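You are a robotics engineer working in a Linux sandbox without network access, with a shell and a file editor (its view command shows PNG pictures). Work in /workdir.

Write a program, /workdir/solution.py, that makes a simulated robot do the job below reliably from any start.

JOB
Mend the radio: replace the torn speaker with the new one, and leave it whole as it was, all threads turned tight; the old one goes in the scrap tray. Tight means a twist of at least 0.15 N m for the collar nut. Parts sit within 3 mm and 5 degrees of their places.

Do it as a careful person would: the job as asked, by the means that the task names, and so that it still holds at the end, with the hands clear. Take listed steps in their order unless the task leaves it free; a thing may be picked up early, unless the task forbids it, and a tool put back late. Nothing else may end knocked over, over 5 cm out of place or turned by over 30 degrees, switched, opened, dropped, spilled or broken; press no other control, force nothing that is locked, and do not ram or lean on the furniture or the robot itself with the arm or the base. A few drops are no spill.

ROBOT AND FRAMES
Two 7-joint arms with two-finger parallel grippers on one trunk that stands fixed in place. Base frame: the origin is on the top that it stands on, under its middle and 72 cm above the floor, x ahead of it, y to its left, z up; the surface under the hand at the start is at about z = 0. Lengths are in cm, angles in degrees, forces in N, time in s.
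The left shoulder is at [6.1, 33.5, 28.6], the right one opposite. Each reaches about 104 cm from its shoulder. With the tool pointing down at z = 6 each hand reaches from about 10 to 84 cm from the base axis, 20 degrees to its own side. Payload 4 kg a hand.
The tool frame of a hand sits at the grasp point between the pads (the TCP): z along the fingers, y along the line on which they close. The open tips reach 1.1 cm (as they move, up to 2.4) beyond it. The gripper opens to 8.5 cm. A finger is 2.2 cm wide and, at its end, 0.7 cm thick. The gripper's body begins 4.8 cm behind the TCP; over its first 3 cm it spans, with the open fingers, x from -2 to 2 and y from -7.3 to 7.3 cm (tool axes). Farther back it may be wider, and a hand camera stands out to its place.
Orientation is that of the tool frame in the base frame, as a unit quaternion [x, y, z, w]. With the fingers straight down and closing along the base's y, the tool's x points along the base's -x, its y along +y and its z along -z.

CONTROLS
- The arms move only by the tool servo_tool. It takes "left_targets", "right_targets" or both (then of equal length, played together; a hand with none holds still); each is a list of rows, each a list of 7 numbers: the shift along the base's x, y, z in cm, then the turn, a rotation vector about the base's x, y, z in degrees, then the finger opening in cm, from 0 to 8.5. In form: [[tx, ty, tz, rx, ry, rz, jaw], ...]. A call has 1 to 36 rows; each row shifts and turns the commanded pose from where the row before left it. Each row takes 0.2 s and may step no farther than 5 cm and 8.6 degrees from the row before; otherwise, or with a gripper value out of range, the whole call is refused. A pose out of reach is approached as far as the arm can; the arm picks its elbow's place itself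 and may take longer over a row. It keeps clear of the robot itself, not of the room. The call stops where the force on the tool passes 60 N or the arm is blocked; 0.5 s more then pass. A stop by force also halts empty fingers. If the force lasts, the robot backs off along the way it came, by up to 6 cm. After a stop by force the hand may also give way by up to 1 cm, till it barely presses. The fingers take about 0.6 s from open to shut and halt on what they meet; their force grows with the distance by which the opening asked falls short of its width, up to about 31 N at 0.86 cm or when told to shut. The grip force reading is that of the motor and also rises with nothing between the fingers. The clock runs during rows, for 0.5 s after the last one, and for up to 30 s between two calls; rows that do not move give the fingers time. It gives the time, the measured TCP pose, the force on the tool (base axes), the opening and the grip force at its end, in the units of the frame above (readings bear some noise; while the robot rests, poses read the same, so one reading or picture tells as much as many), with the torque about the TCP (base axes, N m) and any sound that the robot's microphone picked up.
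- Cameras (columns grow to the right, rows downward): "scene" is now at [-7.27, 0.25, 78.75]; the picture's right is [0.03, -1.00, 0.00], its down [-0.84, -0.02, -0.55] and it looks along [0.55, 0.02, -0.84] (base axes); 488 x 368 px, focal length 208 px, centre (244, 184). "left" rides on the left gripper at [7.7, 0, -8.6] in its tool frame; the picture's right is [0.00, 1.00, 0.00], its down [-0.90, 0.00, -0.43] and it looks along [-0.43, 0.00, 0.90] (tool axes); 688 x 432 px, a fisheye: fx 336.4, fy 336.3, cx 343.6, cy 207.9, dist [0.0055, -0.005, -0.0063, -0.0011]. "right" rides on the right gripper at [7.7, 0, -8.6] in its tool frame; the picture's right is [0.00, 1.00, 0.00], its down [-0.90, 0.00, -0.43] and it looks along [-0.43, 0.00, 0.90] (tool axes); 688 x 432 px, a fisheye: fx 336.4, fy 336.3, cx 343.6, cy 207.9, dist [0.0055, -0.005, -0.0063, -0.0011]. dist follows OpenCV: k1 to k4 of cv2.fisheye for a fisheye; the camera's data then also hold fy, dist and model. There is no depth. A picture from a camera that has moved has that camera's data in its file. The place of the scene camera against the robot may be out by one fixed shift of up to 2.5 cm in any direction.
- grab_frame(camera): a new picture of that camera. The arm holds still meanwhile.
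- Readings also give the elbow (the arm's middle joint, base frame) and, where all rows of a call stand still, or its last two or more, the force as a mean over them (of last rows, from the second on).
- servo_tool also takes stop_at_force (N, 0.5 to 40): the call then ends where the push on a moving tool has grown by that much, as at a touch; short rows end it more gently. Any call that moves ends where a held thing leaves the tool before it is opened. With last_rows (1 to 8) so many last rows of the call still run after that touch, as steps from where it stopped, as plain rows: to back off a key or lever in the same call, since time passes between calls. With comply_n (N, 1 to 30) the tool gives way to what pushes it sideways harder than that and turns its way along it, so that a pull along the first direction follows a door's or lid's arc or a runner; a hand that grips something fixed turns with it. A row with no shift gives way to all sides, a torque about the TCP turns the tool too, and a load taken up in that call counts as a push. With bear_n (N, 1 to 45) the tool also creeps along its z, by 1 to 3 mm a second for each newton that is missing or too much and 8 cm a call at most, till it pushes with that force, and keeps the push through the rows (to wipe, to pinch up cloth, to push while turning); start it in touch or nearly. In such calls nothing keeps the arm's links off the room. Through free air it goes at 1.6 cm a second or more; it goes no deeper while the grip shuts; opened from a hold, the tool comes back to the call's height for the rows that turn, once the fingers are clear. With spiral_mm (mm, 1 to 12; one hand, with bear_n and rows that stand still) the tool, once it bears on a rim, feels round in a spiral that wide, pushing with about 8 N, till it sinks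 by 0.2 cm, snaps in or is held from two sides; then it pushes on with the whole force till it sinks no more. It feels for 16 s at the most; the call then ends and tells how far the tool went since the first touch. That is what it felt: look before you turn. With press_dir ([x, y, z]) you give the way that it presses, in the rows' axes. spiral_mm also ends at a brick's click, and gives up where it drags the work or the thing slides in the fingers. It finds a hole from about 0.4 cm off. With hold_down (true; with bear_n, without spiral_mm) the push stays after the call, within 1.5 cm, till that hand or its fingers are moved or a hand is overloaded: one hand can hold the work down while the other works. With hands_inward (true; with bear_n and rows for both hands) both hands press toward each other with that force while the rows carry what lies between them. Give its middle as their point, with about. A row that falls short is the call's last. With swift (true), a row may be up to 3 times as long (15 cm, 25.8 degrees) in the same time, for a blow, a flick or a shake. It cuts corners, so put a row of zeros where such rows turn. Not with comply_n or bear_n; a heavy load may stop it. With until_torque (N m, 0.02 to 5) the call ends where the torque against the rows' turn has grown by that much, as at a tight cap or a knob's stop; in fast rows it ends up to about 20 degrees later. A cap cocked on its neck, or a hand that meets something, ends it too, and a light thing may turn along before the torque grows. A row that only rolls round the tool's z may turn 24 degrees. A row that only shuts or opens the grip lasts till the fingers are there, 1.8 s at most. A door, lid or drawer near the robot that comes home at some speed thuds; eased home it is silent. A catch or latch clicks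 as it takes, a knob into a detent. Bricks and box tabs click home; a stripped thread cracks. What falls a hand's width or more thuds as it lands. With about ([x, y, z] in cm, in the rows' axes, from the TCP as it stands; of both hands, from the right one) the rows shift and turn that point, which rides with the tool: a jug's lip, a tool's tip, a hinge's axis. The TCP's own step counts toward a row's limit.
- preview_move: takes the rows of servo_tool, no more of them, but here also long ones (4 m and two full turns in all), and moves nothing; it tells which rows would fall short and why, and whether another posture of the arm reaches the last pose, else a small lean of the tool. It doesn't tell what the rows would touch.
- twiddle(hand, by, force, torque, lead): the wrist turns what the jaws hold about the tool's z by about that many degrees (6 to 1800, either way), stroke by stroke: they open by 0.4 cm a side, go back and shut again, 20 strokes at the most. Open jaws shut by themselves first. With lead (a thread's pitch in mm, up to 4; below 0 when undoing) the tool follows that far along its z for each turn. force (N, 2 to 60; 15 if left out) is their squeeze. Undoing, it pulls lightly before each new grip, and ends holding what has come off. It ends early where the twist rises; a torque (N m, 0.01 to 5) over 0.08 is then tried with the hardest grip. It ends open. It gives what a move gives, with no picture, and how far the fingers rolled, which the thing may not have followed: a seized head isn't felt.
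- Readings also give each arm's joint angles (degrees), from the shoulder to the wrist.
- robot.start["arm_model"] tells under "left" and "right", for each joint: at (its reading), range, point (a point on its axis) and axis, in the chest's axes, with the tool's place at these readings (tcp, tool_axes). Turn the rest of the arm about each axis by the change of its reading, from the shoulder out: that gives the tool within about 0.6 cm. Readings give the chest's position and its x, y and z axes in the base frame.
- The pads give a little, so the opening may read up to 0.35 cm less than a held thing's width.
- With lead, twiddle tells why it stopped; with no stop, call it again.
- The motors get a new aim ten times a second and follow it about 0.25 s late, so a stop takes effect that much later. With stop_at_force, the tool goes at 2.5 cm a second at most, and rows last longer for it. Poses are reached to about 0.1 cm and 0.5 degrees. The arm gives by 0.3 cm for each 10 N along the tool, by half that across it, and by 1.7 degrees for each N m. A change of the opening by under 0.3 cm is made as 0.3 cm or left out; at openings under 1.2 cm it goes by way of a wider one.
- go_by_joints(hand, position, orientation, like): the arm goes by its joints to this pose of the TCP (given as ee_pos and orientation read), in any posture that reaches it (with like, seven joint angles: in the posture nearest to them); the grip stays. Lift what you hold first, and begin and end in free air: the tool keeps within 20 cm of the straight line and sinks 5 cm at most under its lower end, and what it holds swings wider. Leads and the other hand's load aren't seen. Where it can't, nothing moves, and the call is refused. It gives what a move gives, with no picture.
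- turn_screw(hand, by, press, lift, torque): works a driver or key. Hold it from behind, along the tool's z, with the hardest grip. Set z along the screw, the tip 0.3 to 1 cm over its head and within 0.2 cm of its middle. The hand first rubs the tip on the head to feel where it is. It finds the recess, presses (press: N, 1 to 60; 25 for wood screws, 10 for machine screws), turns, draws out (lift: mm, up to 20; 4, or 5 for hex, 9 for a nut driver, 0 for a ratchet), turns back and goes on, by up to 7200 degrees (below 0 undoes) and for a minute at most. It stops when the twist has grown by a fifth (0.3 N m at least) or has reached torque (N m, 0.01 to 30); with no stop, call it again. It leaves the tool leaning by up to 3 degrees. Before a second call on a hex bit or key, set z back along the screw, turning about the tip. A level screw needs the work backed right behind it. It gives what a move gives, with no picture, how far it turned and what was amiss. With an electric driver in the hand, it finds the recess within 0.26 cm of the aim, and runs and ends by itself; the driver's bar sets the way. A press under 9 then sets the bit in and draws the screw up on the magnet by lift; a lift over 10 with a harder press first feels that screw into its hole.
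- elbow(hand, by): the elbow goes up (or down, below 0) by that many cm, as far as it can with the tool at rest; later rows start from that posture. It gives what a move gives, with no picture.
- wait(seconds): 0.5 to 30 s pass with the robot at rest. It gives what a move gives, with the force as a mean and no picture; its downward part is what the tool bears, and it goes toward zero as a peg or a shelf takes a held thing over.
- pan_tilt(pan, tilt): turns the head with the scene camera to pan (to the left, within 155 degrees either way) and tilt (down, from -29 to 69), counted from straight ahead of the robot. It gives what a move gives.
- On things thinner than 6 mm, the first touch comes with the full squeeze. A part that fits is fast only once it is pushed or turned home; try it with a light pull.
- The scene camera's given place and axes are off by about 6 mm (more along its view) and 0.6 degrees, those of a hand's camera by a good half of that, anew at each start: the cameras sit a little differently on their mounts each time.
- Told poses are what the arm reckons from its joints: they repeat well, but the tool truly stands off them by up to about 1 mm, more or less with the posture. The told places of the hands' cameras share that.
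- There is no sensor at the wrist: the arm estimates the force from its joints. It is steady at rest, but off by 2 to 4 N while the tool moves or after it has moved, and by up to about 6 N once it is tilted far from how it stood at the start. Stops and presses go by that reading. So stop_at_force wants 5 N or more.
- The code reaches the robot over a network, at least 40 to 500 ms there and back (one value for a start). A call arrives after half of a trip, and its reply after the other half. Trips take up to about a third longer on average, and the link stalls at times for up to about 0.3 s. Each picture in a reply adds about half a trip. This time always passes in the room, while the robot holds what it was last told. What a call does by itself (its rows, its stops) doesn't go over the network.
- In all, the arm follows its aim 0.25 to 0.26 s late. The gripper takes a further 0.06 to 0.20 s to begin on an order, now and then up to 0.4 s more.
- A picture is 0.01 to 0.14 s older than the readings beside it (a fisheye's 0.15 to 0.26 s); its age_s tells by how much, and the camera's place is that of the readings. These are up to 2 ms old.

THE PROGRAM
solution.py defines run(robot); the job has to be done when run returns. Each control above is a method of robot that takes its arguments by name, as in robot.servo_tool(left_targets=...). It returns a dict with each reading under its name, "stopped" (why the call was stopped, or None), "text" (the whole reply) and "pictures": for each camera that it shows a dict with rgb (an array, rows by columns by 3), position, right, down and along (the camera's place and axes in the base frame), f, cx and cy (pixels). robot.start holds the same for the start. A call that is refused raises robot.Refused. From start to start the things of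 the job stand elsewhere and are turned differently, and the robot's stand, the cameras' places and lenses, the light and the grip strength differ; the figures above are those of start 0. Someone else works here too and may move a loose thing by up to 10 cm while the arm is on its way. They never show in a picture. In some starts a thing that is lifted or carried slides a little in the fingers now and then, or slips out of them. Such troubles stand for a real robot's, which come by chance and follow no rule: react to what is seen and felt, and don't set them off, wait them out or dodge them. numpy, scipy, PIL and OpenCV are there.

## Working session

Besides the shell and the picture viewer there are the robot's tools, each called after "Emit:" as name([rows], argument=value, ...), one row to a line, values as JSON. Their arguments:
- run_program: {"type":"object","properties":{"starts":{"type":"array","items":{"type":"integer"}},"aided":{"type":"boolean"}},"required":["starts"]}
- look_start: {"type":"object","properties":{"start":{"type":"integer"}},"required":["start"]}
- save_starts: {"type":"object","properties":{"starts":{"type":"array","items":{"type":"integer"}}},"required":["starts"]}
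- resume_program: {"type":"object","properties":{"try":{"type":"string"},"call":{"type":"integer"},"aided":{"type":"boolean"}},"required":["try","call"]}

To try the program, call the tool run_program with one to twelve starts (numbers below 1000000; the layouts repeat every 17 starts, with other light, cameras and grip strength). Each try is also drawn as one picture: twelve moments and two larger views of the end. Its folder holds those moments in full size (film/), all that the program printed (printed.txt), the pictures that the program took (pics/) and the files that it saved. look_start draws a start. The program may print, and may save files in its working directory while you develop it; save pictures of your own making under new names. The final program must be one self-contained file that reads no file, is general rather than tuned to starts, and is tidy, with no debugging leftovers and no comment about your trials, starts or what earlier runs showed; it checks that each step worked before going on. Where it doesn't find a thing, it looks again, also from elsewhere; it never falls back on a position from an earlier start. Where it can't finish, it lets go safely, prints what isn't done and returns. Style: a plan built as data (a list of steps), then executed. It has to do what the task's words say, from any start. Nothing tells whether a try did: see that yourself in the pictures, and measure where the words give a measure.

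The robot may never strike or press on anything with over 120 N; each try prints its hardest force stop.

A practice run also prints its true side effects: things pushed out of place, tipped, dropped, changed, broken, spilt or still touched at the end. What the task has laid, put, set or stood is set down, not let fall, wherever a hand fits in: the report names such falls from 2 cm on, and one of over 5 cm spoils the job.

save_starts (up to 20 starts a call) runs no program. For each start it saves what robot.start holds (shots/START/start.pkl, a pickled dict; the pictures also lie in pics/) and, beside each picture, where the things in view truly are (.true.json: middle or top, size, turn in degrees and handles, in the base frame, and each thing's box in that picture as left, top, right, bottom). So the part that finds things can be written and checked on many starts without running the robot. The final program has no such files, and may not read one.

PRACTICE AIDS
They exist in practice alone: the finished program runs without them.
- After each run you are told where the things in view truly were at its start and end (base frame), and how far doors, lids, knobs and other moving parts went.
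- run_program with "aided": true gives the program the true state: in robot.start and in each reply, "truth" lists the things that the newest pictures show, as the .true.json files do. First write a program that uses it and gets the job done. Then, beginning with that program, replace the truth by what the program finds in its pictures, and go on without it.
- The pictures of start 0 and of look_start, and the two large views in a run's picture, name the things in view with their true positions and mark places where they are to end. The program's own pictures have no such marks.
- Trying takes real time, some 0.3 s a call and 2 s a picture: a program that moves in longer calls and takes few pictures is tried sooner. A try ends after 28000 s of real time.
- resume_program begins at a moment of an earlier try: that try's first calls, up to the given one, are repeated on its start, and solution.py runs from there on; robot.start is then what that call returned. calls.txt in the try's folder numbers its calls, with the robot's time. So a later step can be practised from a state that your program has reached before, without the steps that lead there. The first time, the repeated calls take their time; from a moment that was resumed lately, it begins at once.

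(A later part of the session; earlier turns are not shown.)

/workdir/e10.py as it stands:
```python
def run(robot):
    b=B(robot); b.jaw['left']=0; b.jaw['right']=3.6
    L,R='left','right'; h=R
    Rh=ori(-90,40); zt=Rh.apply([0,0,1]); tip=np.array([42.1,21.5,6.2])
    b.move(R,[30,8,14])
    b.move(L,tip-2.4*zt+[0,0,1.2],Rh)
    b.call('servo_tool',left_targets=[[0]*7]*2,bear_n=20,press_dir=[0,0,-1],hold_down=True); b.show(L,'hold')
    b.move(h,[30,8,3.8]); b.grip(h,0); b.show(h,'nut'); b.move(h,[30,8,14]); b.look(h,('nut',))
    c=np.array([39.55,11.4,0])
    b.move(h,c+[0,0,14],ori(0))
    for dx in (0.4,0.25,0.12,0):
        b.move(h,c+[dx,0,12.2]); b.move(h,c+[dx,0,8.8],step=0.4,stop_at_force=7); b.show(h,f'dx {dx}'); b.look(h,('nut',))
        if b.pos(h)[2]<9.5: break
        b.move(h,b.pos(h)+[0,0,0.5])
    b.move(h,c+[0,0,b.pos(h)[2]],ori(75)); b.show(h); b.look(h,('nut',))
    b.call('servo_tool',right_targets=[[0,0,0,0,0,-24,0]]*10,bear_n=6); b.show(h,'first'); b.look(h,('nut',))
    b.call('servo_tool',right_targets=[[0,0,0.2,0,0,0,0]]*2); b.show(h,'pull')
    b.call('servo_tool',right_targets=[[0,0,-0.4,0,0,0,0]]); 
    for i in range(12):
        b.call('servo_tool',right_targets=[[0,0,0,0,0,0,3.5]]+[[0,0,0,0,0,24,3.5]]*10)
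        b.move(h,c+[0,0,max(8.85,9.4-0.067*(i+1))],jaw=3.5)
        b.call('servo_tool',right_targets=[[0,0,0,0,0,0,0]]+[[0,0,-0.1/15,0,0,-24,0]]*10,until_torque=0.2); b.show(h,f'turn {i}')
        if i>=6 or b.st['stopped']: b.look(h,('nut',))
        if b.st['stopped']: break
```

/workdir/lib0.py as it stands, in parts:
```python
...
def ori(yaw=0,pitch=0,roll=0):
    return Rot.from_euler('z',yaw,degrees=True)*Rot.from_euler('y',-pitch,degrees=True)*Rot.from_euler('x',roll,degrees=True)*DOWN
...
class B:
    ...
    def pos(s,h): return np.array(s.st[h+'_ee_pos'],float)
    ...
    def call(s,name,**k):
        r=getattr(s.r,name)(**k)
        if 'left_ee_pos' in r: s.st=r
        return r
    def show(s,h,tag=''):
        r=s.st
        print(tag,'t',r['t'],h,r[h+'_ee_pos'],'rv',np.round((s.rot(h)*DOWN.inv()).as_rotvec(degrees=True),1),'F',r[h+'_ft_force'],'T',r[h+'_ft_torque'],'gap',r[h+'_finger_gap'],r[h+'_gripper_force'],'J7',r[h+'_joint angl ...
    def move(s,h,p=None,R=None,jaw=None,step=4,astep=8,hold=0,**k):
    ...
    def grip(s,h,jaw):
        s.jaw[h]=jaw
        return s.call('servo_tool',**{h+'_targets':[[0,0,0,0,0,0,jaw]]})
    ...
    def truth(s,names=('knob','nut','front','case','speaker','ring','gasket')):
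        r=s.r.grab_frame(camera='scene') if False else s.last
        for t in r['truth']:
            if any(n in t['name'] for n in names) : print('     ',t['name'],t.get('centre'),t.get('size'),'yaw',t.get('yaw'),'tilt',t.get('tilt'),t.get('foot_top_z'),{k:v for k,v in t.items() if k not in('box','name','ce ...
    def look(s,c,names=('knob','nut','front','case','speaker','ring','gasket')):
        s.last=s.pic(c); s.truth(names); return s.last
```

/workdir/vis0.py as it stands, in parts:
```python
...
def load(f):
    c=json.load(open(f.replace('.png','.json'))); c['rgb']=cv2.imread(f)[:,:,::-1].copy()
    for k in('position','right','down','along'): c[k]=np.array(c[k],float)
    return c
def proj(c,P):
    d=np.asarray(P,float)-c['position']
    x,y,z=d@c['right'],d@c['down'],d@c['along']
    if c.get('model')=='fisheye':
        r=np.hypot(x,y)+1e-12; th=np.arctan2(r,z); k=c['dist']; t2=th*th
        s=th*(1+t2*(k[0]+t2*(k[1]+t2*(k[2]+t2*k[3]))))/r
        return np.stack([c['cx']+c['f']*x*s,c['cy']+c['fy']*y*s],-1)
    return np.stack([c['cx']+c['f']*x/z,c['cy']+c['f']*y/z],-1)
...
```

```bash
cd /workdir; d=$(ls -d runs/* | tail -1); echo $d; grep -v '\[42.0, 1.1' $d/printed.txt | cut -c1-300 | head -24;  tail -2 $d/calls.txt
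```

```text
runs/012_start0
hold t 629.8 left [42.11, 23.11, 8.68] rv [-31.5 -31.6 -85.9] F [-2.4, 0.8, 17.4] T [-0.24, 0.0, 0.26] gap 0.0 20.8 J7 -24.0 stop  
nut t 632.4 right [29.97, 8.04, 3.81] rv [0.6 0.2 0.1] F [-0.1, 0.3, -0.2] T [0.17, 0.03, -0.01] gap 2.52 30.8 J7 66.0 stop  
      collar nut [30.0, 7.8, 1.8] [2.6, 2.6, 1.2] yaw -45.0 tilt 0 [1.2, 2.4] 
dx 0.4 t 637.5 right [39.96, 11.41, 11.38] rv [0.1 0.1 0.1] F [-0.4, 0.2, 0.5] T [0.11, -0.11, 0.13] gap 0.0 23.2 J7 87.0 stop stopped in row 5 (right hand): the force on the tool changed 
      collar nut [30.0, 7.8, 1.8] [2.6, 2.6, 1.2] yaw -45.0 tilt 0 [1.2, 2.4] 
dx 0.25 t 641.0 right [39.75, 11.4, 11.37] rv [0.1 0.1 0.1] F [0.4, 0.4, 0.5] T [0.05, 0.03, 0.03] gap 0.0 23.6 J7 86.8 stop stopped in row 5 (right hand): the force on the tool changed 
      collar nut [30.0, 7.8, 1.8] [2.6, 2.6, 1.2] yaw -45.0 tilt 0 [1.2, 2.4] 
dx 0.12 t 645.7 right [39.63, 11.39, 11.38] rv [0.1 0.1 0.1] F [1.0, 0.8, -0.7] T [-0.02, 0.15, 0.06] gap 0.0 23.7 J7 86.7 stop stopped in row 4 (right hand): the force on the tool changed 
      collar nut [30.0, 7.8, 1.8] [2.6, 2.6, 1.2] yaw -45.0 tilt 0 [1.2, 2.4] 
dx 0 t 648.9 right [39.48, 11.4, 11.37] rv [0.1 0.1 0.1] F [0.9, 1.0, 0.1] T [-0.04, 0.11, -0.03] gap 0.0 23.5 J7 86.6 stop stopped in row 4 (right hand): the force on the tool changed 
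      collar nut [30.0, 7.8, 1.8] [2.6, 2.6, 1.2] yaw -45.0 tilt 0 [1.2, 2.4] 
 t 652.5 right [39.53, 11.41, 11.84] rv [ 0.2 -0.2 74.8] F [0.0, 0.5, -0.3] T [0.06, -0.08, -0.08] gap 0.0 23.2 J7 158.4 stop  
      collar nut [30.0, 7.8, 1.8] [2.6, 2.6, 1.2] yaw -45.0 tilt 0 [1.2, 2.4] 
first t 659.4 right [39.68, 11.47, 11.37] rv [   0.     0.5 -165.3] F [1.3, 1.8, 2.9] T [-0.17, -0.06, 0.02] gap 0.0 23.3 J7 -57.0 stop  
      collar nut [30.0, 7.8, 1.8] [2.6, 2.6, 1.2] yaw -45.0 tilt 0 [1.2, 2.4] 
pull t 660.6 right [39.58, 11.46, 11.37] rv [   0.2    0.5 -165.3] F [1.6, 0.4, 1.2] T [0.0, -0.14, -0.04] gap 0.0 23.2 J7 -57.2 stop  
turn 0 t 670.7 right [39.6, 11.36, 9.59] rv [ -0.1  -0.3 -17.8] F [1.4, 0.9, -0.2] T [-0.06, 0.1, 0.1] gap 0.6 30.3 J7 89.1 stop stopped in row 6 (right hand): the torque grew by the amount 
      collar nut [30.0, 7.8, 1.8] [2.6, 2.6, 1.2] yaw -45.0 tilt 0 [1.2, 2.4] 
308 670.7 s servo_tool
309 670.8 s grab_frame
```

```bash
cd /workdir; sed -n '276,286p' runs/012_start0/calls.txt; python3 - <<'E'
s=open('e10.py').read()
s=s.replace("""    b.move(h,[30,8,3.8]); b.grip(h,0); b.show(h,'nut'); b.move(h,[30,8,14]); b.look(h,('nut',))
""","""    p=[30,8]
    for k in range(4):
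        b.move(h,[*p,3.8],jaw=3.8); b.grip(h,0); b.show(h,'nut'); b.move(h,[*p,14]); b.show(h,'lift'); print(b.st['stopped']); r=b.look(h,('nut',))
        if b.st['right_finger_gap']>2: break
        p=[t['centre'][:2] for t in r['truth'] if 'nut' in t['name'] and t['centre'][0]<36][0]
        b.move(h,[*p,6],jaw=3.8)
""")
s=s.replace("""    for dx in (0.4""","""    if b.st['right_finger_gap']<2: return
    for dx in (0.4""")
open('e10.py','w').write(s)
s=open('lib0.py').read()
s=s.replace("if any(n in t['name'] for n in names) :","if any(n in t['name'] for n in names) and not ('nut' in t['name'] and t['centre'][1]<3):")
open('lib0.py','w').write(s)
E
cat lib0.py e10.py > solution.py
```

```text
276 627.1 s servo_tool
277 628.8 s servo_tool
278 629.8 s servo_tool
279 631.2 s servo_tool
280 632.4 s servo_tool
281 633.6 s servo_tool
282 633.7 s grab_frame
283 635.0 s servo_tool
284 635.9 s servo_tool
285 637.5 s servo_tool
286 637.6 s grab_frame
```

Emit:
resume_program(try="011_start0", call=275, aided=true)

```text
start 0: the program ran to its end; ended at 740 s after 51 calls; force stops 0; side effects: rd front is still touched; rd nut is still touched; picture: runs/013_start0/film.png
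truly, at the start (base frame, cm): new speaker middle [40.8, 31.8, 2.7], turned -94.0 degrees; radio front middle [42.0, 17.0, 6.5], turned -90.0 degrees; collar nut middle [39.4, 11.4, 6.8], turned -90.0 degrees; radio knob middle [39.4, 11.4, 8.6], turned -90.0 degrees; collar nut middle [44.6, 11.4, 6.8], turned -90.0 degrees; radio knob middle [44.6, 11.4, 8.6], turned -90.0 degrees; scrap tray top [46.5, -13.0, 1.6], turned -90.0 degrees; scrap tray middle [46.5, -13.0, 2.6], turned -90.0 degrees; glue tube middle [63.0, 45.0, 4.2], turned -90.0 degrees; radio leaflet middle [66.5, 12.2, 13.3], turned -91.0 degrees; paste jar middle [63.0, 54.0, 3.6], turned -90.0 degrees; radio case middle [42.4, 17.0, 5.1], turned -90.0 degrees; supplies mat middle [68.0, 49.5, 0.6], turned -90.0 degrees; flux bottle middle [73.5, 42.7, 4.7], turned -90.0 degrees; solder tube middle [73.5, 49.5, 4.7], turned -90.0 degrees; contact spray can middle [73.5, 56.3, 6.2], turned -90.0 degrees
truly, at the end (base frame, cm): radio front middle [42.2, 17.0, 6.5], turned -90.0 degrees; collar nut middle [39.5, 11.4, 6.8], turned -171.0 degrees; radio knob middle [30.0, 0.0, 2.1], turned -90.0 degrees; collar nut middle [42.0, 1.1, 1.8], turned 75.0 degrees; radio knob middle [36.0, -1.0, 2.1], turned -90.0 degrees; torn speaker middle [46.5, -13.0, 3.0], turned -90.0 degrees; scrap tray top [46.5, -13.0, 1.6], turned -90.0 degrees; radio case middle [42.5, 17.0, 5.1], turned -90.0 degrees; teal work mat middle [38.0, 17.0, 0.6], turned -90.0 degrees; radio leaflet middle [66.5, 12.2, 13.3], turned -91.0 degrees; scrap tray middle [46.5, -13.0, 2.6], turned -90.0 degrees; glue tube middle [63.0, 45.0, 4.2], turned -90.0 degrees; flux bottle middle [73.5, 42.7, 4.7], turned -90.0 degrees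; supplies mat middle [68.0, 49.5, 0.6], turned -90.0 degrees; solder tube middle [73.5, 49.5, 4.7], turned -90.0 degrees
lar nut [39.8, 11.4, 7.7] [2.6, 2.6, 1.2] yaw -46.0 tilt 1 [7.1, 8.3] 
dx 0.25 t 645.0 right [39.78, 11.45, 9.62] rv [-0.1 -0.1 -0.3] F [-1.1, -0.4, -1.8] T [0.1, -0.05, 0.07] gap 2.52 30.6 J7 85.8 stop stopped in row 9 (right hand): the force on the tool changed 
      collar nut [39.7, 11.4, 7.6] [2.6, 2.6, 1.2] yaw -46.0 tilt 1 [7.0, 8.3] 
dx 0.12 t 649.3 right [39.69, 11.36, 9.39] rv [-0.2 -0.2 -0.3] F [0.1, 0.4, 0.3] T [0.05, -0.04, 0.05] gap 2.52 30.6 J7 85.8 stop stopped in row 9 (right hand): the force on the tool changed 
      collar nut [39.6, 11.4, 7.4] [2.6, 2.6, 1.2] yaw -46.0 tilt 0 [6.8, 8.0] 
 t 652.1 right [39.64, 11.34, 9.41] rv [ 0.   0.2 75.3] F [2.1, -0.4, -0.8] T [-0.09, -0.09, -0.32] gap 2.59 30.5 J7 158.8 stop  
      collar nut [39.6, 11.4, 7.4] [2.6, 2.6, 1.2] yaw -44.0 tilt 0 [6.8, 8.0] 
first t 659.0 right [39.6, 11.39, 9.3] rv [   0.8    0.  -163.9] F [2.1, -1.0, 3.6] T [-0.14, 0.15, -0.08] gap 2.59 30.6 J7 -56.9 stop  
      collar nut [39.6, 11.4, 7.3] [2.6, 2.6, 1.2] yaw 78.0 tilt 0 [6.7, 7.9] 
pull t 660.2 right [39.6, 11.39, 9.31] rv [   0.8   -0.2 -164.3] F [3.0, 1.0, -2.5] T [-0.04, 0.01, -0.05] gap 2.59 30.9 J7 -57.3 stop  
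turn 0 t 673.4 right [39.54, 11.39, 9.33] rv [   0.3   -0.2 -165.1] F [-2.1, -3.2, 1.2] T [-0.02, -0.04, -0.05] gap 2.59 30.5 J7 2.0 stop  
turn 1 t 683.4 right [39.56, 11.38, 9.23] rv [   0.5    0.  -165.1] F [-1.2, -1.9, 0.4] T [0.03, -0.08, 0.01] gap 2.59 30.5 J7 2.4 stop  
turn 2 t 693.2 right [39.64, 11.39, 9.16] rv [   1.2    0.3 -165.2] F [2.6, 2.9, 0.4] T [-0.02, 0.03, -0.03] gap 2.59 31.1 J7 2.5 stop  
turn 3 t 704.6 right [39.57, 11.41, 9.14] rv [   0.8    0.  -164.9] F [3.7, -0.9, -0.2] T [0.26, 0.18, 0.01] gap 2.59 30.9 J7 2.6 stop  
turn 4 t 713.7 right [39.52, 11.41, 8.96] rv [   0.7   -0.2 -165.4] F [-0.2, -2.9, -1.1] T [-0.08, 0.31, -0.08] gap 2.56 30.3 J7 2.3 stop  
turn 5 t 724.0 right [39.52, 11.39, 8.92] rv [   0.3    0.  -165.1] F [-1.0, -1.5, -0.9] T [0.17, 0.05, -0.04] gap 2.56 31.2 J7 2.8 stop  
turn 6 t 733.4 right [39.56, 11.42, 8.81] rv [   0.8    0.3 -165.1] F [2.2, 1.7, -0.1] T [0.22, 0.09, 0.0] gap 2.56 30.8 J7 2.9 stop  
      collar nut [39.5, 11.4, 6.8] [2.6, 2.6, 1.2] yaw -157.0 tilt 0 [6.2, 7.4] 
turn 7 t 740.3 right [39.55, 11.42, 8.86] rv [-0.1  0.2 60. ] F [1.6, 0.2, -1.4] T [-0.03, 0.0, 0.02] gap 2.56 30.8 J7 143.8 stop stopped in row 3 (right hand): the torque grew by the amount 
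      collar nut [39.5, 11.4, 6.8] [2.6, 2.6, 1.2] yaw -172.0 tilt 0 [6.2, 7.4]
```

```bash
cd /workdir; d=$(ls -d runs/* | tail -1); echo $d; cat $d/printed.txt | cut -c1-300 | head -24;  tail -2 $d/calls.txt
```

```text
runs/013_start0
hold t 630.4 left [42.12, 23.06, 8.68] rv [-31.6 -31.7 -85.8] F [-1.7, 1.4, 17.0] T [-0.01, 0.07, 0.06] gap 0.0 21.0 J7 -24.1 stop  
nut t 633.4 right [30.1, 8.01, 3.8] rv [0.8 0.1 0.1] F [0.5, 0.5, 0.6] T [-0.06, 0.14, -0.01] gap 2.52 30.7 J7 66.1 stop  
lift t 635.3 right [30.0, 7.99, 13.86] rv [0.5 0.  0.2] F [0.4, 0.6, -1.5] T [-0.07, 0.07, -0.14] gap 2.52 30.8 J7 71.3 stop  
None
      collar nut [29.9, 8.0, 11.9] [2.6, 2.6, 1.2] yaw -45.0 tilt 2 [11.2, 12.5] 
dx 0.4 t 640.7 right [39.83, 11.44, 9.68] rv [-0.1  0.  -0.2] F [-0.5, 0.3, -0.3] T [0.04, 0.26, 0.14] gap 2.52 30.1 J7 85.7 stop stopped in row 9 (right hand): the force on the tool changed 
      collar nut [39.8, 11.4, 7.7] [2.6, 2.6, 1.2] yaw -46.0 tilt 1 [7.1, 8.3] 
dx 0.25 t 645.0 right [39.78, 11.45, 9.62] rv [-0.1 -0.1 -0.3] F [-1.1, -0.4, -1.8] T [0.1, -0.05, 0.07] gap 2.52 30.6 J7 85.8 stop stopped in row 9 (right hand): the force on the tool changed 
      collar nut [39.7, 11.4, 7.6] [2.6, 2.6, 1.2] yaw -46.0 tilt 1 [7.0, 8.3] 
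dx 0.12 t 649.3 right [39.69, 11.36, 9.39] rv [-0.2 -0.2 -0.3] F [0.1, 0.4, 0.3] T [0.05, -0.04, 0.05] gap 2.52 30.6 J7 85.8 stop stopped in row 9 (right hand): the force on the tool changed 
      collar nut [39.6, 11.4, 7.4] [2.6, 2.6, 1.2] yaw -46.0 tilt 0 [6.8, 8.0] 
 t 652.1 right [39.64, 11.34, 9.41] rv [ 0.   0.2 75.3] F [2.1, -0.4, -0.8] T [-0.09, -0.09, -0.32] gap 2.59 30.5 J7 158.8 stop  
      collar nut [39.6, 11.4, 7.4] [2.6, 2.6, 1.2] yaw -44.0 tilt 0 [6.8, 8.0] 
first t 659.0 right [39.6, 11.39, 9.3] rv [   0.8    0.  -163.9] F [2.1, -1.0, 3.6] T [-0.14, 0.15, -0.08] gap 2.59 30.6 J7 -56.9 stop  
      collar nut [39.6, 11.4, 7.3] [2.6, 2.6, 1.2] yaw 78.0 tilt 0 [6.7, 7.9] 
pull t 660.2 right [39.6, 11.39, 9.31] rv [   0.8   -0.2 -164.3] F [3.0, 1.0, -2.5] T [-0.04, 0.01, -0.05] gap 2.59 30.9 J7 -57.3 stop  
turn 0 t 673.4 right [39.54, 11.39, 9.33] rv [   0.3   -0.2 -165.1] F [-2.1, -3.2, 1.2] T [-0.02, -0.04, -0.05] gap 2.59 30.5 J7 2.0 stop  
turn 1 t 683.4 right [39.56, 11.38, 9.23] rv [   0.5    0.  -165.1] F [-1.2, -1.9, 0.4] T [0.03, -0.08, 0.01] gap 2.59 30.5 J7 2.4 stop  
turn 2 t 693.2 right [39.64, 11.39, 9.16] rv [   1.2    0.3 -165.2] F [2.6, 2.9, 0.4] T [-0.02, 0.03, -0.03] gap 2.59 31.1 J7 2.5 stop  
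turn 3 t 704.6 right [39.57, 11.41, 9.14] rv [   0.8    0.  -164.9] F [3.7, -0.9, -0.2] T [0.26, 0.18, 0.01] gap 2.59 30.9 J7 2.6 stop  
turn 4 t 713.7 right [39.52, 11.41, 8.96] rv [   0.7   -0.2 -165.4] F [-0.2, -2.9, -1.1] T [-0.08, 0.31, -0.08] gap 2.56 30.3 J7 2.3 stop  
turn 5 t 724.0 right [39.52, 11.39, 8.92] rv [   0.3    0.  -165.1] F [-1.0, -1.5, -0.9] T [0.17, 0.05, -0.04] gap 2.56 31.2 J7 2.8 stop  
turn 6 t 733.4 right [39.56, 11.42, 8.81] rv [   0.8    0.3 -165.1] F [2.2, 1.7, -0.1] T [0.22, 0.09, 0.0] gap 2.56 30.8 J7 2.9 stop  
      collar nut [39.5, 11.4, 6.8] [2.6, 2.6, 1.2] yaw -157.0 tilt 0 [6.2, 7.4] 
325 740.3 s servo_tool
326 740.4 s grab_frame
```

```bash
cd /workdir; cat > e11.py <<'E'
def run(robot):
    b=B(robot); b.jaw['left']=0; b.jaw['right']=0
    L,R='left','right'; h=R
    for i in range(10):
        b.call('servo_tool',right_targets=[[0,0,0,0,0,-4,0]]); b.show(h,'step'); b.look(h,('nut',))
    b.call('servo_tool',right_targets=[[0,0,0,0,0,-10,0]]*9); b.show(h,'more'); b.look(h,('nut',))
    r=b.call('twiddle',hand=h,by=60,lead=1,torque=0.25); b.show(h,'tw'); b.look(h,('nut',))
    b.move(h,[39.5,11.4,14],ori(0),jaw=3.8); 
    b.move(h,[30,0,14]); b.move(h,[30,0,4.1]); b.grip(h,0); b.show(h,'knob'); b.move(h,[30,0,14]); 
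    if b.st['right_finger_gap']<2: return
    c=np.array([39.55,11.4,0])
    b.move(h,c+[0,0,14]); b.look(h,('knob',))
    for dx in (0.4,0.25,0.12,0):
        b.move(h,c+[dx,0,12.3]); b.move(h,c+[dx,0,10.2],step=0.3,stop_at_force=7); b.show(h,f'dx {dx}'); b.look(h,('knob',))
        if b.pos(h)[2]<11.3: break
        b.move(h,b.pos(h)+[0,0,0.5])
    for f in (8,14,20):
        b.call('servo_tool',right_targets=[[0]*7]*3,bear_n=f); b.show(h,f'press {f}'); b.look(h,('knob',))
E
cat lib0.py e11.py > solution.py
```

```text
(no output)
```

Emit:
resume_program(try="013_start0", call=326, aided=true)

```text
start 0: the program ran to its end; ended at 788 s after 53 calls; force stops 0; side effects: rd front is still touched; rd knob is still touched; picture: runs/014_start0/film.png
truly, at the start (base frame, cm): new speaker middle [40.8, 31.8, 2.7], turned -94.0 degrees; radio front middle [42.0, 17.0, 6.5], turned -90.0 degrees; collar nut middle [39.4, 11.4, 6.8], turned -90.0 degrees; radio knob middle [39.4, 11.4, 8.6], turned -90.0 degrees; collar nut middle [44.6, 11.4, 6.8], turned -90.0 degrees; radio knob middle [44.6, 11.4, 8.6], turned -90.0 degrees; scrap tray top [46.5, -13.0, 1.6], turned -90.0 degrees; scrap tray middle [46.5, -13.0, 2.6], turned -90.0 degrees; glue tube middle [63.0, 45.0, 4.2], turned -90.0 degrees; radio leaflet middle [66.5, 12.2, 13.3], turned -91.0 degrees; paste jar middle [63.0, 54.0, 3.6], turned -90.0 degrees; radio case middle [42.4, 17.0, 5.1], turned -90.0 degrees; supplies mat middle [68.0, 49.5, 0.6], turned -90.0 degrees; flux bottle middle [73.5, 42.7, 4.7], turned -90.0 degrees; solder tube middle [73.5, 49.5, 4.7], turned -90.0 degrees; contact spray can middle [73.5, 56.3, 6.2], turned -90.0 degrees
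truly, at the end (base frame, cm): radio front middle [42.2, 17.0, 6.5], turned -90.0 degrees; collar nut middle [39.5, 11.4, 6.8], turned 0.0 degrees; radio knob middle [39.6, 11.4, 9.7], turned -89.0 degrees; collar nut middle [42.0, 1.1, 1.8], turned 75.0 degrees; radio knob middle [36.0, -1.0, 2.1], turned -90.0 degrees; torn speaker middle [46.5, -13.0, 3.0], turned -90.0 degrees; scrap tray top [46.5, -13.0, 1.6], turned -90.0 degrees; radio case middle [42.5, 17.0, 5.1], turned -90.0 degrees; teal work mat middle [38.0, 17.0, 0.6], turned -90.0 degrees; radio leaflet middle [66.5, 12.2, 13.3], turned -91.0 degrees; scrap tray middle [46.5, -13.0, 2.6], turned -90.0 degrees; glue tube middle [63.0, 45.0, 4.2], turned -90.0 degrees; flux bottle middle [73.5, 42.7, 4.7], turned -90.0 degrees; supplies mat middle [68.0, 49.5, 0.6], turned -90.0 degrees; solder tube middle [73.5, 49.5, 4.7], turned -90.0 degrees
p 2.28 30.4 J7 70.1 stop  
      radio knob [39.6, 11.4, 12.1] [2.3, 2.3, 1.9] yaw -90.0 tilt 0 [11.1, 13.0] 
      radio knob [36.0, -1.0, 2.1] [2.3, 2.3, 1.9] yaw -90.0 tilt 0 [1.2, 3.1] 
dx 0.4 t 772.0 right [39.95, 11.34, 11.78] rv [-0.1 -0.3  0.1] F [0.3, 1.5, 0.6] T [-0.14, 0.04, 0.04] gap 2.28 31.0 J7 92.3 stop stopped in row 4 (right hand): the force on the tool changed 
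      radio knob [40.0, 11.3, 9.9] [2.3, 2.3, 1.9] yaw -90.0 tilt 0 [9.0, 10.9] 
      radio knob [36.0, -1.0, 2.1] [2.3, 2.3, 1.9] yaw -90.0 tilt 0 [1.2, 3.1] 
dx 0.25 t 775.5 right [39.78, 11.38, 11.77] rv [-0.1 -0.3  0.1] F [0.5, 1.1, -1.1] T [-0.03, 0.14, 0.05] gap 2.28 30.9 J7 92.2 stop stopped in row 5 (right hand): the force on the tool changed 
      radio knob [39.8, 11.4, 9.9] [2.3, 2.3, 1.9] yaw -90.0 tilt 0 [9.0, 10.9] 
      radio knob [36.0, -1.0, 2.1] [2.3, 2.3, 1.9] yaw -90.0 tilt 0 [1.2, 3.1] 
dx 0.12 t 779.0 right [39.65, 11.37, 11.68] rv [ 0.  -0.3  0.1] F [-0.2, 0.6, -1.1] T [0.04, 0.01, -0.01] gap 2.28 31.4 J7 92.0 stop stopped in row 5 (right hand): the force on the tool changed 
      radio knob [39.7, 11.4, 9.8] [2.3, 2.3, 1.9] yaw -90.0 tilt 0 [8.9, 10.8] 
      radio knob [36.0, -1.0, 2.1] [2.3, 2.3, 1.9] yaw -90.0 tilt 0 [1.2, 3.1] 
dx 0 t 782.4 right [39.55, 11.39, 11.55] rv [-0.1 -0.2  0.1] F [-0.9, 0.8, -0.9] T [-0.02, -0.09, 0.01] gap 2.28 31.1 J7 92.0 stop stopped in row 5 (right hand): the force on the tool changed 
      radio knob [39.6, 11.4, 9.7] [2.3, 2.3, 1.9] yaw -90.0 tilt 0 [8.8, 10.7] 
      radio knob [36.0, -1.0, 2.1] [2.3, 2.3, 1.9] yaw -90.0 tilt 0 [1.2, 3.1] 
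press 8 t 784.7 right [39.55, 11.44, 11.58] rv [-0.1 -0.3  0.1] F [-1.8, -1.8, 8.8] T [-0.1, -0.02, 0.09] gap 2.28 30.7 J7 92.0 stop  
      radio knob [39.6, 11.4, 9.7] [2.3, 2.3, 1.9] yaw -90.0 tilt 0 [8.8, 10.7] 
      radio knob [36.0, -1.0, 2.1] [2.3, 2.3, 1.9] yaw -90.0 tilt 0 [1.2, 3.1] 
press 14 t 786.1 right [39.53, 11.44, 11.57] rv [-0.1 -0.5  0.1] F [-2.6, -3.4, 14.0] T [-0.16, 0.02, 0.07] gap 2.28 31.6 J7 92.0 stop  
      radio knob [39.6, 11.4, 9.7] [2.3, 2.3, 1.9] yaw -90.0 tilt 0 [8.8, 10.7] 
      radio knob [36.0, -1.0, 2.1] [2.3, 2.3, 1.9] yaw -90.0 tilt 0 [1.2, 3.1] 
press 20 t 787.5 right [39.61, 11.43, 11.47] rv [-0.1 -0.6  0.1] F [-2.4, -4.8, 18.4] T [-0.27, 0.09, 0.12] gap 2.28 30.6 J7 91.9 stop  
      radio knob [39.6, 11.4, 9.7] [2.3, 2.3, 1.9] yaw -89.0 tilt 5 [8.6, 10.7] 
      radio knob [36.0, -1.0, 2.1] [2.3, 2.3, 1.9] yaw -90.0 tilt 0 [1.2, 3.1]
```

```bash
cd /workdir; d=$(ls -d runs/* | tail -1); echo $d; cat $d/printed.txt | cut -c1-300 | head -28;  tail -2 $d/calls.txt
```

```text
runs/014_start0
step t 741.2 right [39.54, 11.43, 8.88] rv [-0.2  0.2 56.5] F [1.0, 0.1, -0.4] T [0.07, 0.04, -0.04] gap 2.56 31.2 J7 140.4 stop  
      collar nut [39.5, 11.4, 6.8] [2.6, 2.6, 1.2] yaw -175.0 tilt 0 [6.2, 7.4] 
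step t 742.2 right [39.54, 11.43, 8.88] rv [-0.2  0.2 52.4] F [0.4, -0.3, -1.0] T [0.11, -0.05, -0.07] gap 2.56 30.5 J7 136.6 stop  
      collar nut [39.5, 11.4, 6.8] [2.6, 2.6, 1.2] yaw -179.0 tilt 0 [6.2, 7.4] 
step t 743.2 right [39.54, 11.43, 8.88] rv [-0.2  0.2 48.3] F [-0.6, 0.7, -1.4] T [-0.09, -0.14, -0.09] gap 2.56 31.4 J7 132.7 stop  
      collar nut [39.5, 11.4, 6.8] [2.6, 2.6, 1.2] yaw 177.0 tilt 0 [6.2, 7.4] 
step t 744.2 right [39.55, 11.42, 8.87] rv [-0.2  0.2 44.2] F [0.4, 0.9, -0.1] T [-0.06, 0.11, -0.11] gap 2.56 31.0 J7 128.8 stop  
      collar nut [39.5, 11.4, 6.8] [2.6, 2.6, 1.2] yaw 173.0 tilt 0 [6.2, 7.4] 
step t 745.1 right [39.55, 11.42, 8.87] rv [-0.2  0.2 40.3] F [0.1, 1.3, -0.6] T [-0.12, 0.02, -0.16] gap 2.56 30.8 J7 125.1 stop  
      collar nut [39.5, 11.4, 6.8] [2.6, 2.6, 1.2] yaw 169.0 tilt 0 [6.2, 7.4] 
step t 746.1 right [39.55, 11.42, 8.87] rv [-0.2  0.2 36.4] F [-0.5, 0.0, -0.2] T [-0.08, 0.02, -0.11] gap 2.56 30.8 J7 121.4 stop  
      collar nut [39.5, 11.4, 6.8] [2.6, 2.6, 1.2] yaw 165.0 tilt 0 [6.2, 7.4] 
step t 747.1 right [39.55, 11.41, 8.87] rv [-0.1  0.1 32.5] F [1.0, 1.2, -1.4] T [-0.1, 0.25, -0.07] gap 2.56 30.6 J7 117.4 stop  
      collar nut [39.5, 11.4, 6.8] [2.6, 2.6, 1.2] yaw 161.0 tilt 0 [6.2, 7.4] 
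step t 748.0 right [39.56, 11.41, 8.87] rv [-0.1  0.1 28.4] F [-1.0, 1.0, -1.1] T [-0.07, -0.03, -0.09] gap 2.56 30.9 J7 113.4 stop  
      collar nut [39.5, 11.4, 6.8] [2.6, 2.6, 1.2] yaw 157.0 tilt 0 [6.2, 7.4] 
step t 749.0 right [39.56, 11.41, 8.87] rv [-0.1  0.1 24.1] F [-0.5, -0.7, 0.4] T [0.06, -0.02, -0.07] gap 2.56 30.8 J7 109.5 stop  
      collar nut [39.5, 11.4, 6.8] [2.6, 2.6, 1.2] yaw 153.0 tilt 0 [6.2, 7.4] 
step t 750.0 right [39.56, 11.4, 8.87] rv [-0.1  0.2 20. ] F [0.5, 0.7, -0.2] T [0.02, 0.0, -0.09] gap 2.56 31.1 J7 105.8 stop  
      collar nut [39.5, 11.4, 6.8] [2.6, 2.6, 1.2] yaw 149.0 tilt 0 [6.2, 7.4] 
more t 752.7 right [39.54, 11.33, 8.82] rv [  0.    0.2 -70. ] F [-0.1, -1.1, -1.0] T [-0.04, 0.25, 0.08] gap 2.56 30.7 J7 21.5 stop  
      collar nut [39.5, 11.4, 6.8] [2.6, 2.6, 1.2] yaw 59.0 tilt 0 [6.2, 7.4] 
tw t 759.0 right [39.53, 11.38, 8.86] rv [   0.3    0.3 -129.8] F [1.0, 0.9, -0.8] T [-0.03, 0.12, -0.05] gap 3.84 0.1 J7 -24.9 stop  {'fingers rolled': 60.0, 'strokes': 1}
      collar nut [39.5, 11.4, 6.8] [2.6, 2.6, 1.2] yaw 0.0 tilt 0 [6.2, 7.4] 
knob t 766.9 right [29.98, 0.03, 4.07] rv [ 0.  -0.3  0.1] F [0.4, 0.7, -0.7] T [0.03, 0.12, -0.13] gap 2.28 30.4 J7 70.1 stop  
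      radio knob [39.6, 11.4, 12.1] [2.3, 2.3, 1.9] yaw -90.0 tilt 0 [11.1, 13.0] 
      radio knob [36.0, -1.0, 2.1] [2.3, 2.3, 1.9] yaw -90.0 tilt 0 [1.2, 3.1] 
dx 0.4 t 772.0 right [39.95, 11.34, 11.78] rv [-0.1 -0.3  0.1] F [0.3, 1.5, 0.6] T [-0.14, 0.04, 0.04] gap 2.28 31.0 J7 92.3 stop stopped in row 4 (right hand): the force on the tool changed 
378 787.5 s servo_tool
379 787.6 s grab_frame
```

```bash
cd /workdir; sed -n '346,352p' runs/014_start0/calls.txt; cat > e12.py <<'E'
def run(robot):
    b=B(robot); b.jaw['left']=0; b.jaw['right']=3.8
    L,R='left','right'; h=R
    b.call('servo_tool',right_targets=[[0,0,0,0,0,20,3.6]]*10); b.grip(h,0)
    for i in range(12):
        b.call('servo_tool',right_targets=[[0,0,0,0,0,-18,0]]+[[0]*7]*2); b.show(h,'step'); b.look(h,('nut',))
    r=b.call('twiddle',hand=h,by=60,lead=1,torque=0.25); b.show(h,'tw'); b.look(h,('nut',))
    b.move(h,[39.5,11.4,14],jaw=3.8); b.move(h,R=ori(-60)); b.move(h,[30,0,14],ori(0)); b.move(h,[30,0,4.1]); b.grip(h,0); b.show(h,'knob'); b.move(h,[30,0,14]); 
    if b.st['right_finger_gap']<2: return
    c=np.array([39.55,11.4,0])
    b.move(h,c+[0,0,14]); b.move(h,c+[0.1,0.1,12.1]); 
    r=b.call('servo_tool',right_targets=[[0]*7]*2,bear_n=18,spiral_mm=3); b.show(h,f'spiral'); b.look(h,('knob',))
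E
cat lib0.py e12.py > solution.py
```

```text
346 750.1 s grab_frame
347 752.7 s servo_tool
348 752.8 s grab_frame
349 759.0 s twiddle
350 759.1 s grab_frame
351 763.1 s servo_tool
352 764.7 s servo_tool
```

Emit:
resume_program(try="014_start0", call=350, aided=true)

```text
start 0: the program ran to its end; ended at 806 s after 38 calls; force stops 0; side effects: rd front is still touched; rd knob is still touched; picture: runs/015_start0/film.png
truly, at the start (base frame, cm): new speaker middle [40.8, 31.8, 2.7], turned -94.0 degrees; radio front middle [42.0, 17.0, 6.5], turned -90.0 degrees; collar nut middle [39.4, 11.4, 6.8], turned -90.0 degrees; radio knob middle [39.4, 11.4, 8.6], turned -90.0 degrees; collar nut middle [44.6, 11.4, 6.8], turned -90.0 degrees; radio knob middle [44.6, 11.4, 8.6], turned -90.0 degrees; scrap tray top [46.5, -13.0, 1.6], turned -90.0 degrees; scrap tray middle [46.5, -13.0, 2.6], turned -90.0 degrees; glue tube middle [63.0, 45.0, 4.2], turned -90.0 degrees; radio leaflet middle [66.5, 12.2, 13.3], turned -91.0 degrees; paste jar middle [63.0, 54.0, 3.6], turned -90.0 degrees; radio case middle [42.4, 17.0, 5.1], turned -90.0 degrees; supplies mat middle [68.0, 49.5, 0.6], turned -90.0 degrees; flux bottle middle [73.5, 42.7, 4.7], turned -90.0 degrees; solder tube middle [73.5, 49.5, 4.7], turned -90.0 degrees; contact spray can middle [73.5, 56.3, 6.2], turned -90.0 degrees
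truly, at the end (base frame, cm): radio front middle [42.2, 17.0, 6.5], turned -90.0 degrees; collar nut middle [39.5, 11.4, 6.8], turned -61.0 degrees; radio knob middle [39.5, 11.4, 8.5], turned -75.0 degrees; collar nut middle [42.0, 1.1, 1.8], turned 75.0 degrees; radio knob middle [36.0, -1.0, 2.1], turned -90.0 degrees; torn speaker middle [46.5, -13.0, 3.0], turned -90.0 degrees; scrap tray top [46.5, -13.0, 1.6], turned -90.0 degrees; radio case middle [42.5, 17.0, 5.1], turned -90.0 degrees; teal work mat middle [38.0, 17.0, 0.6], turned -90.0 degrees; radio leaflet middle [66.5, 12.2, 13.3], turned -91.0 degrees; scrap tray middle [46.5, -13.0, 2.6], turned -90.0 degrees; flux bottle middle [73.5, 42.7, 4.7], turned -90.0 degrees; supplies mat middle [68.0, 49.5, 0.6], turned -90.0 degrees; solder tube middle [73.5, 49.5, 4.7], turned -90.0 degrees
v [  0.    0.3 -19.3] F [0.0, 1.6, -0.8] T [0.13, -0.09, 0.25] gap 2.56 31.0 J7 93.7 stop  
      collar nut [39.5, 11.4, 6.8] [2.6, 2.6, 1.2] yaw -59.0 tilt 0 [6.2, 7.4] 
step t 772.2 right [39.54, 11.42, 8.8] rv [ -0.1   0.4 -37.8] F [1.2, 0.9, -0.4] T [0.05, 0.16, -0.04] gap 2.56 31.1 J7 84.2 stop  
      collar nut [39.5, 11.4, 6.8] [2.6, 2.6, 1.2] yaw -59.0 tilt 0 [6.2, 7.4] 
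step t 773.6 right [39.55, 11.4, 8.82] rv [ -0.4   0.2 -55.5] F [0.6, 1.4, -0.2] T [-0.02, 0.12, 0.02] gap 2.59 30.6 J7 75.2 stop  
      collar nut [39.5, 11.4, 6.8] [2.6, 2.6, 1.2] yaw -60.0 tilt 0 [6.2, 7.4] 
step t 775.0 right [39.55, 11.4, 8.84] rv [ -0.1   0.5 -73.5] F [0.9, -0.4, -1.0] T [0.35, 0.15, 0.05] gap 2.52 31.6 J7 66.3 stop  
      collar nut [39.5, 11.4, 6.8] [2.6, 2.6, 1.2] yaw -60.0 tilt 0 [6.2, 7.4] 
step t 776.4 right [39.53, 11.35, 8.85] rv [  0.1   0.3 -91.6] F [0.3, -0.4, -0.4] T [-0.11, 0.08, 0.08] gap 2.59 30.5 J7 56.6 stop  
      collar nut [39.5, 11.4, 6.8] [2.6, 2.6, 1.2] yaw -60.0 tilt 0 [6.2, 7.4] 
step t 777.8 right [39.54, 11.39, 8.88] rv [   0.     0.7 -109.1] F [0.3, 0.7, -0.1] T [0.13, 0.19, 0.22] gap 2.56 31.0 J7 47.1 stop  
      collar nut [39.5, 11.4, 6.8] [2.6, 2.6, 1.2] yaw -60.0 tilt 0 [6.2, 7.4] 
step t 779.1 right [39.48, 11.29, 8.89] rv [-1.000e-01  3.000e-01 -1.276e+02] F [-1.4, -2.1, 0.0] T [0.23, 0.26, -0.15] gap 2.56 31.0 J7 34.9 stop  
      collar nut [39.5, 11.4, 6.8] [2.6, 2.6, 1.2] yaw -60.0 tilt 0 [6.2, 7.4] 
step t 780.5 right [39.52, 11.4, 8.92] rv [   0.5    0.5 -145.4] F [0.9, -0.1, 0.9] T [0.17, 0.24, 0.19] gap 2.59 30.9 J7 22.5 stop  
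      collar nut [39.5, 11.4, 6.8] [2.6, 2.6, 1.2] yaw -61.0 tilt 0 [6.2, 7.4] 
tw t 786.8 right [39.55, 11.38, 8.88] rv [ -0.   -0.5 154.3] F [-0.7, 0.8, 0.3] T [-0.07, 0.0, -0.09] gap 3.89 0.1 J7 -42.6 stop  {'fingers rolled': 60.0, 'strokes': 1}
      collar nut [39.5, 11.4, 6.8] [2.6, 2.6, 1.2] yaw -61.0 tilt 0 [6.2, 7.4] 
knob t 797.1 right [29.99, -0.06, 4.08] rv [-0.1 -0.2 -0.5] F [-0.2, 0.9, -0.8] T [0.07, 0.03, -0.06] gap 2.28 30.5 J7 137.3 stop  
spiral t 805.7 right [39.49, 11.39, 10.39] rv [ 0.   0.2 -0.2] F [-0.6, 1.3, 0.5] T [0.07, -0.02, 0.04] gap 2.23 31.0 J7 134.4 stop stopped in row 2 (right hand): it sank and bears again, or i {'the right tool went since the first touch': [-0.11, -0.14, -1.34], 'heard': 'snap'}
      radio knob [39.5, 11.4, 8.5] [2.3, 2.3, 1.9] yaw -75.0 tilt 0 [7.6, 9.5] 
      radio knob [36.0, -1.0, 2.1] [2.3, 2.3, 1.9] yaw -90.0 tilt 0 [1.2, 3.1]
```

```bash
cd /workdir; d=$(ls -d runs/* | tail -1); echo $d; cat $d/printed.txt | cut -c1-330 | head -14;  tail -2 $d/calls.txt
```

```text
runs/015_start0
step t 765.3 right [39.49, 11.37, 8.85] rv [-0.2 -0.1 52.2] F [-0.8, 0.2, -0.6] T [0.05, -0.04, -0.02] gap 2.56 30.7 J7 137.7 stop  
      collar nut [39.5, 11.4, 6.8] [2.6, 2.6, 1.2] yaw -19.0 tilt 0 [6.2, 7.4] 
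step t 766.7 right [39.49, 11.38, 8.85] rv [-0.2  0.  34.3] F [0.4, -0.6, -1.0] T [0.33, 0.14, -0.1] gap 2.56 31.0 J7 125.0 stop  
      collar nut [39.5, 11.4, 6.8] [2.6, 2.6, 1.2] yaw -37.0 tilt 0 [6.2, 7.4] 
step t 768.1 right [39.5, 11.39, 8.84] rv [-0.1  0.3 16.7] F [0.4, 0.3, -0.9] T [-0.1, 0.05, 0.31] gap 2.56 30.4 J7 113.8 stop  
      collar nut [39.5, 11.4, 6.8] [2.6, 2.6, 1.2] yaw -54.0 tilt 0 [6.2, 7.4] 
step t 769.5 right [39.5, 11.42, 8.79] rv [-0.3  0.1 -1.6] F [0.6, 2.1, -0.2] T [-0.15, 0.03, 0.08] gap 2.59 30.9 J7 102.8 stop  
      collar nut [39.5, 11.4, 6.8] [2.6, 2.6, 1.2] yaw -57.0 tilt 0 [6.2, 7.4] 
step t 770.8 right [39.49, 11.43, 8.79] rv [  0.    0.3 -19.3] F [0.0, 1.6, -0.8] T [0.13, -0.09, 0.25] gap 2.56 31.0 J7 93.7 stop  
      collar nut [39.5, 11.4, 6.8] [2.6, 2.6, 1.2] yaw -59.0 tilt 0 [6.2, 7.4] 
step t 772.2 right [39.54, 11.42, 8.8] rv [ -0.1   0.4 -37.8] F [1.2, 0.9, -0.4] T [0.05, 0.16, -0.04] gap 2.56 31.1 J7 84.2 stop  
      collar nut [39.5, 11.4, 6.8] [2.6, 2.6, 1.2] yaw -59.0 tilt 0 [6.2, 7.4] 
step t 773.6 right [39.55, 11.4, 8.82] rv [ -0.4   0.2 -55.5] F [0.6, 1.4, -0.2] T [-0.02, 0.12, 0.02] gap 2.59 30.6 J7 75.2 stop  
      collar nut [39.5, 11.4, 6.8] [2.6, 2.6, 1.2] yaw -60.0 tilt 0 [6.2, 7.4] 
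387 805.7 s servo_tool
388 805.8 s grab_frame
```

```bash
cd /workdir; python3 - <<'E'
from vis0 import *
import pickle
for s in range(17):
    out=[]
    for cam in('scene','left','right'):
        c=load(f'shots/{s}/pics/000_{cam}.png')
        def col(P):
            uv=proj(c,np.array(P,float)); ok=(uv[:,0]>3)&(uv[:,0]<c['rgb'].shape[1]-3)&(uv[:,1]>3)&(uv[:,1]<c['rgb'].shape[0]-3)
            if not ok.any(): return None
            return np.median(c['rgb'][uv[ok,1].astype(int),uv[ok,0].astype(int)],0).astype(int).tolist()
        out.append((col([[x,y,1.2] for x in range(24,54,2) for y in (-3,0,3,40,44,48)]),col([[x,y,6.2] for x in range(38,47) for y in (14,13.6,25.4)])))
    print(s,out)
ims=[cv2.resize(cv2.imread(f'shots/{s}/pics/000_{c}.png')[::-1,::-1],None,fx=.42,fy=.42,interpolation=cv2.INTER_AREA) for s in range(1,16) for c in('left','right')]
cv2.imwrite('m1.png',np.vstack([np.hstack(ims[i*6:i*6+6]) for i in range(5)]))
E
```

```text
0 [([79, 112, 107], [164, 152, 123]), ([98, 135, 129], [204, 190, 160]), ([93, 134, 130], [213, 206, 174])]
1 [([97, 133, 124], [220, 199, 160]), ([114, 158, 153], [250, 238, 209]), ([93, 131, 125], [212, 202, 172])]
2 [([83, 119, 117], [226, 221, 190]), ([143, 192, 184], [255, 255, 254]), ([125, 172, 164], [254, 253, 247])]
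3 [([113, 164, 157], [200, 192, 156]), ([105, 150, 139], [219, 211, 179]), ([97, 141, 131], [214, 208, 169])]
4 [([118, 164, 152], [250, 240, 195]), ([110, 157, 147], [254, 249, 223]), ([99, 140, 130], [228, 217, 188])]
5 [([98, 133, 120], [232, 213, 168]), ([101, 145, 138], [224, 218, 197]), ([99, 144, 136], [209, 202, 169])]
6 [([104, 145, 161], [196, 180, 172]), ([121, 168, 161], [253, 241, 214]), ([103, 146, 137], [228, 215, 181])]
7 [([97, 137, 129], [158, 146, 116]), ([99, 133, 122], [128, 115, 88]), ([93, 139, 133], [181, 180, 154])]
8 [([94, 132, 126], [209, 191, 156]), ([144, 195, 185], [254, 253, 227]), ([103, 145, 138], [226, 214, 183])]
9 [([95, 138, 130], [222, 215, 174]), ([123, 173, 162], [253, 242, 205]), ([105, 150, 138], [233, 221, 178])]
10 [([105, 141, 137], [241, 215, 180]), ([116, 170, 175], [254, 249, 232]), ([106, 159, 167], [239, 236, 219])]
11 [([96, 135, 123], [206, 190, 148]), ([113, 163, 159], [101, 98, 86]), ([89, 132, 125], [184, 188, 155])]
12 [([105, 151, 147], [203, 186, 154]), ([89, 122, 116], [197, 181, 152]), ([81, 113, 110], [178, 161, 134])]
13 [([86, 120, 112], [151, 139, 120]), ([114, 160, 152], [244, 233, 203]), ([101, 146, 139], [227, 218, 183])]
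14 [([86, 120, 114], [197, 184, 154]), ([101, 142, 137], [223, 221, 191]), ([88, 129, 124], [211, 204, 174])]
15 [([88, 124, 119], [192, 179, 145]), ([107, 153, 149], [94, 75, 67]), ([93, 126, 120], [158, 143, 124])]
16 [([110, 153, 145], [240, 227, 191]), ([112, 142, 131], [231, 213, 185]), ([108, 149, 137], [194, 184, 160])]
```

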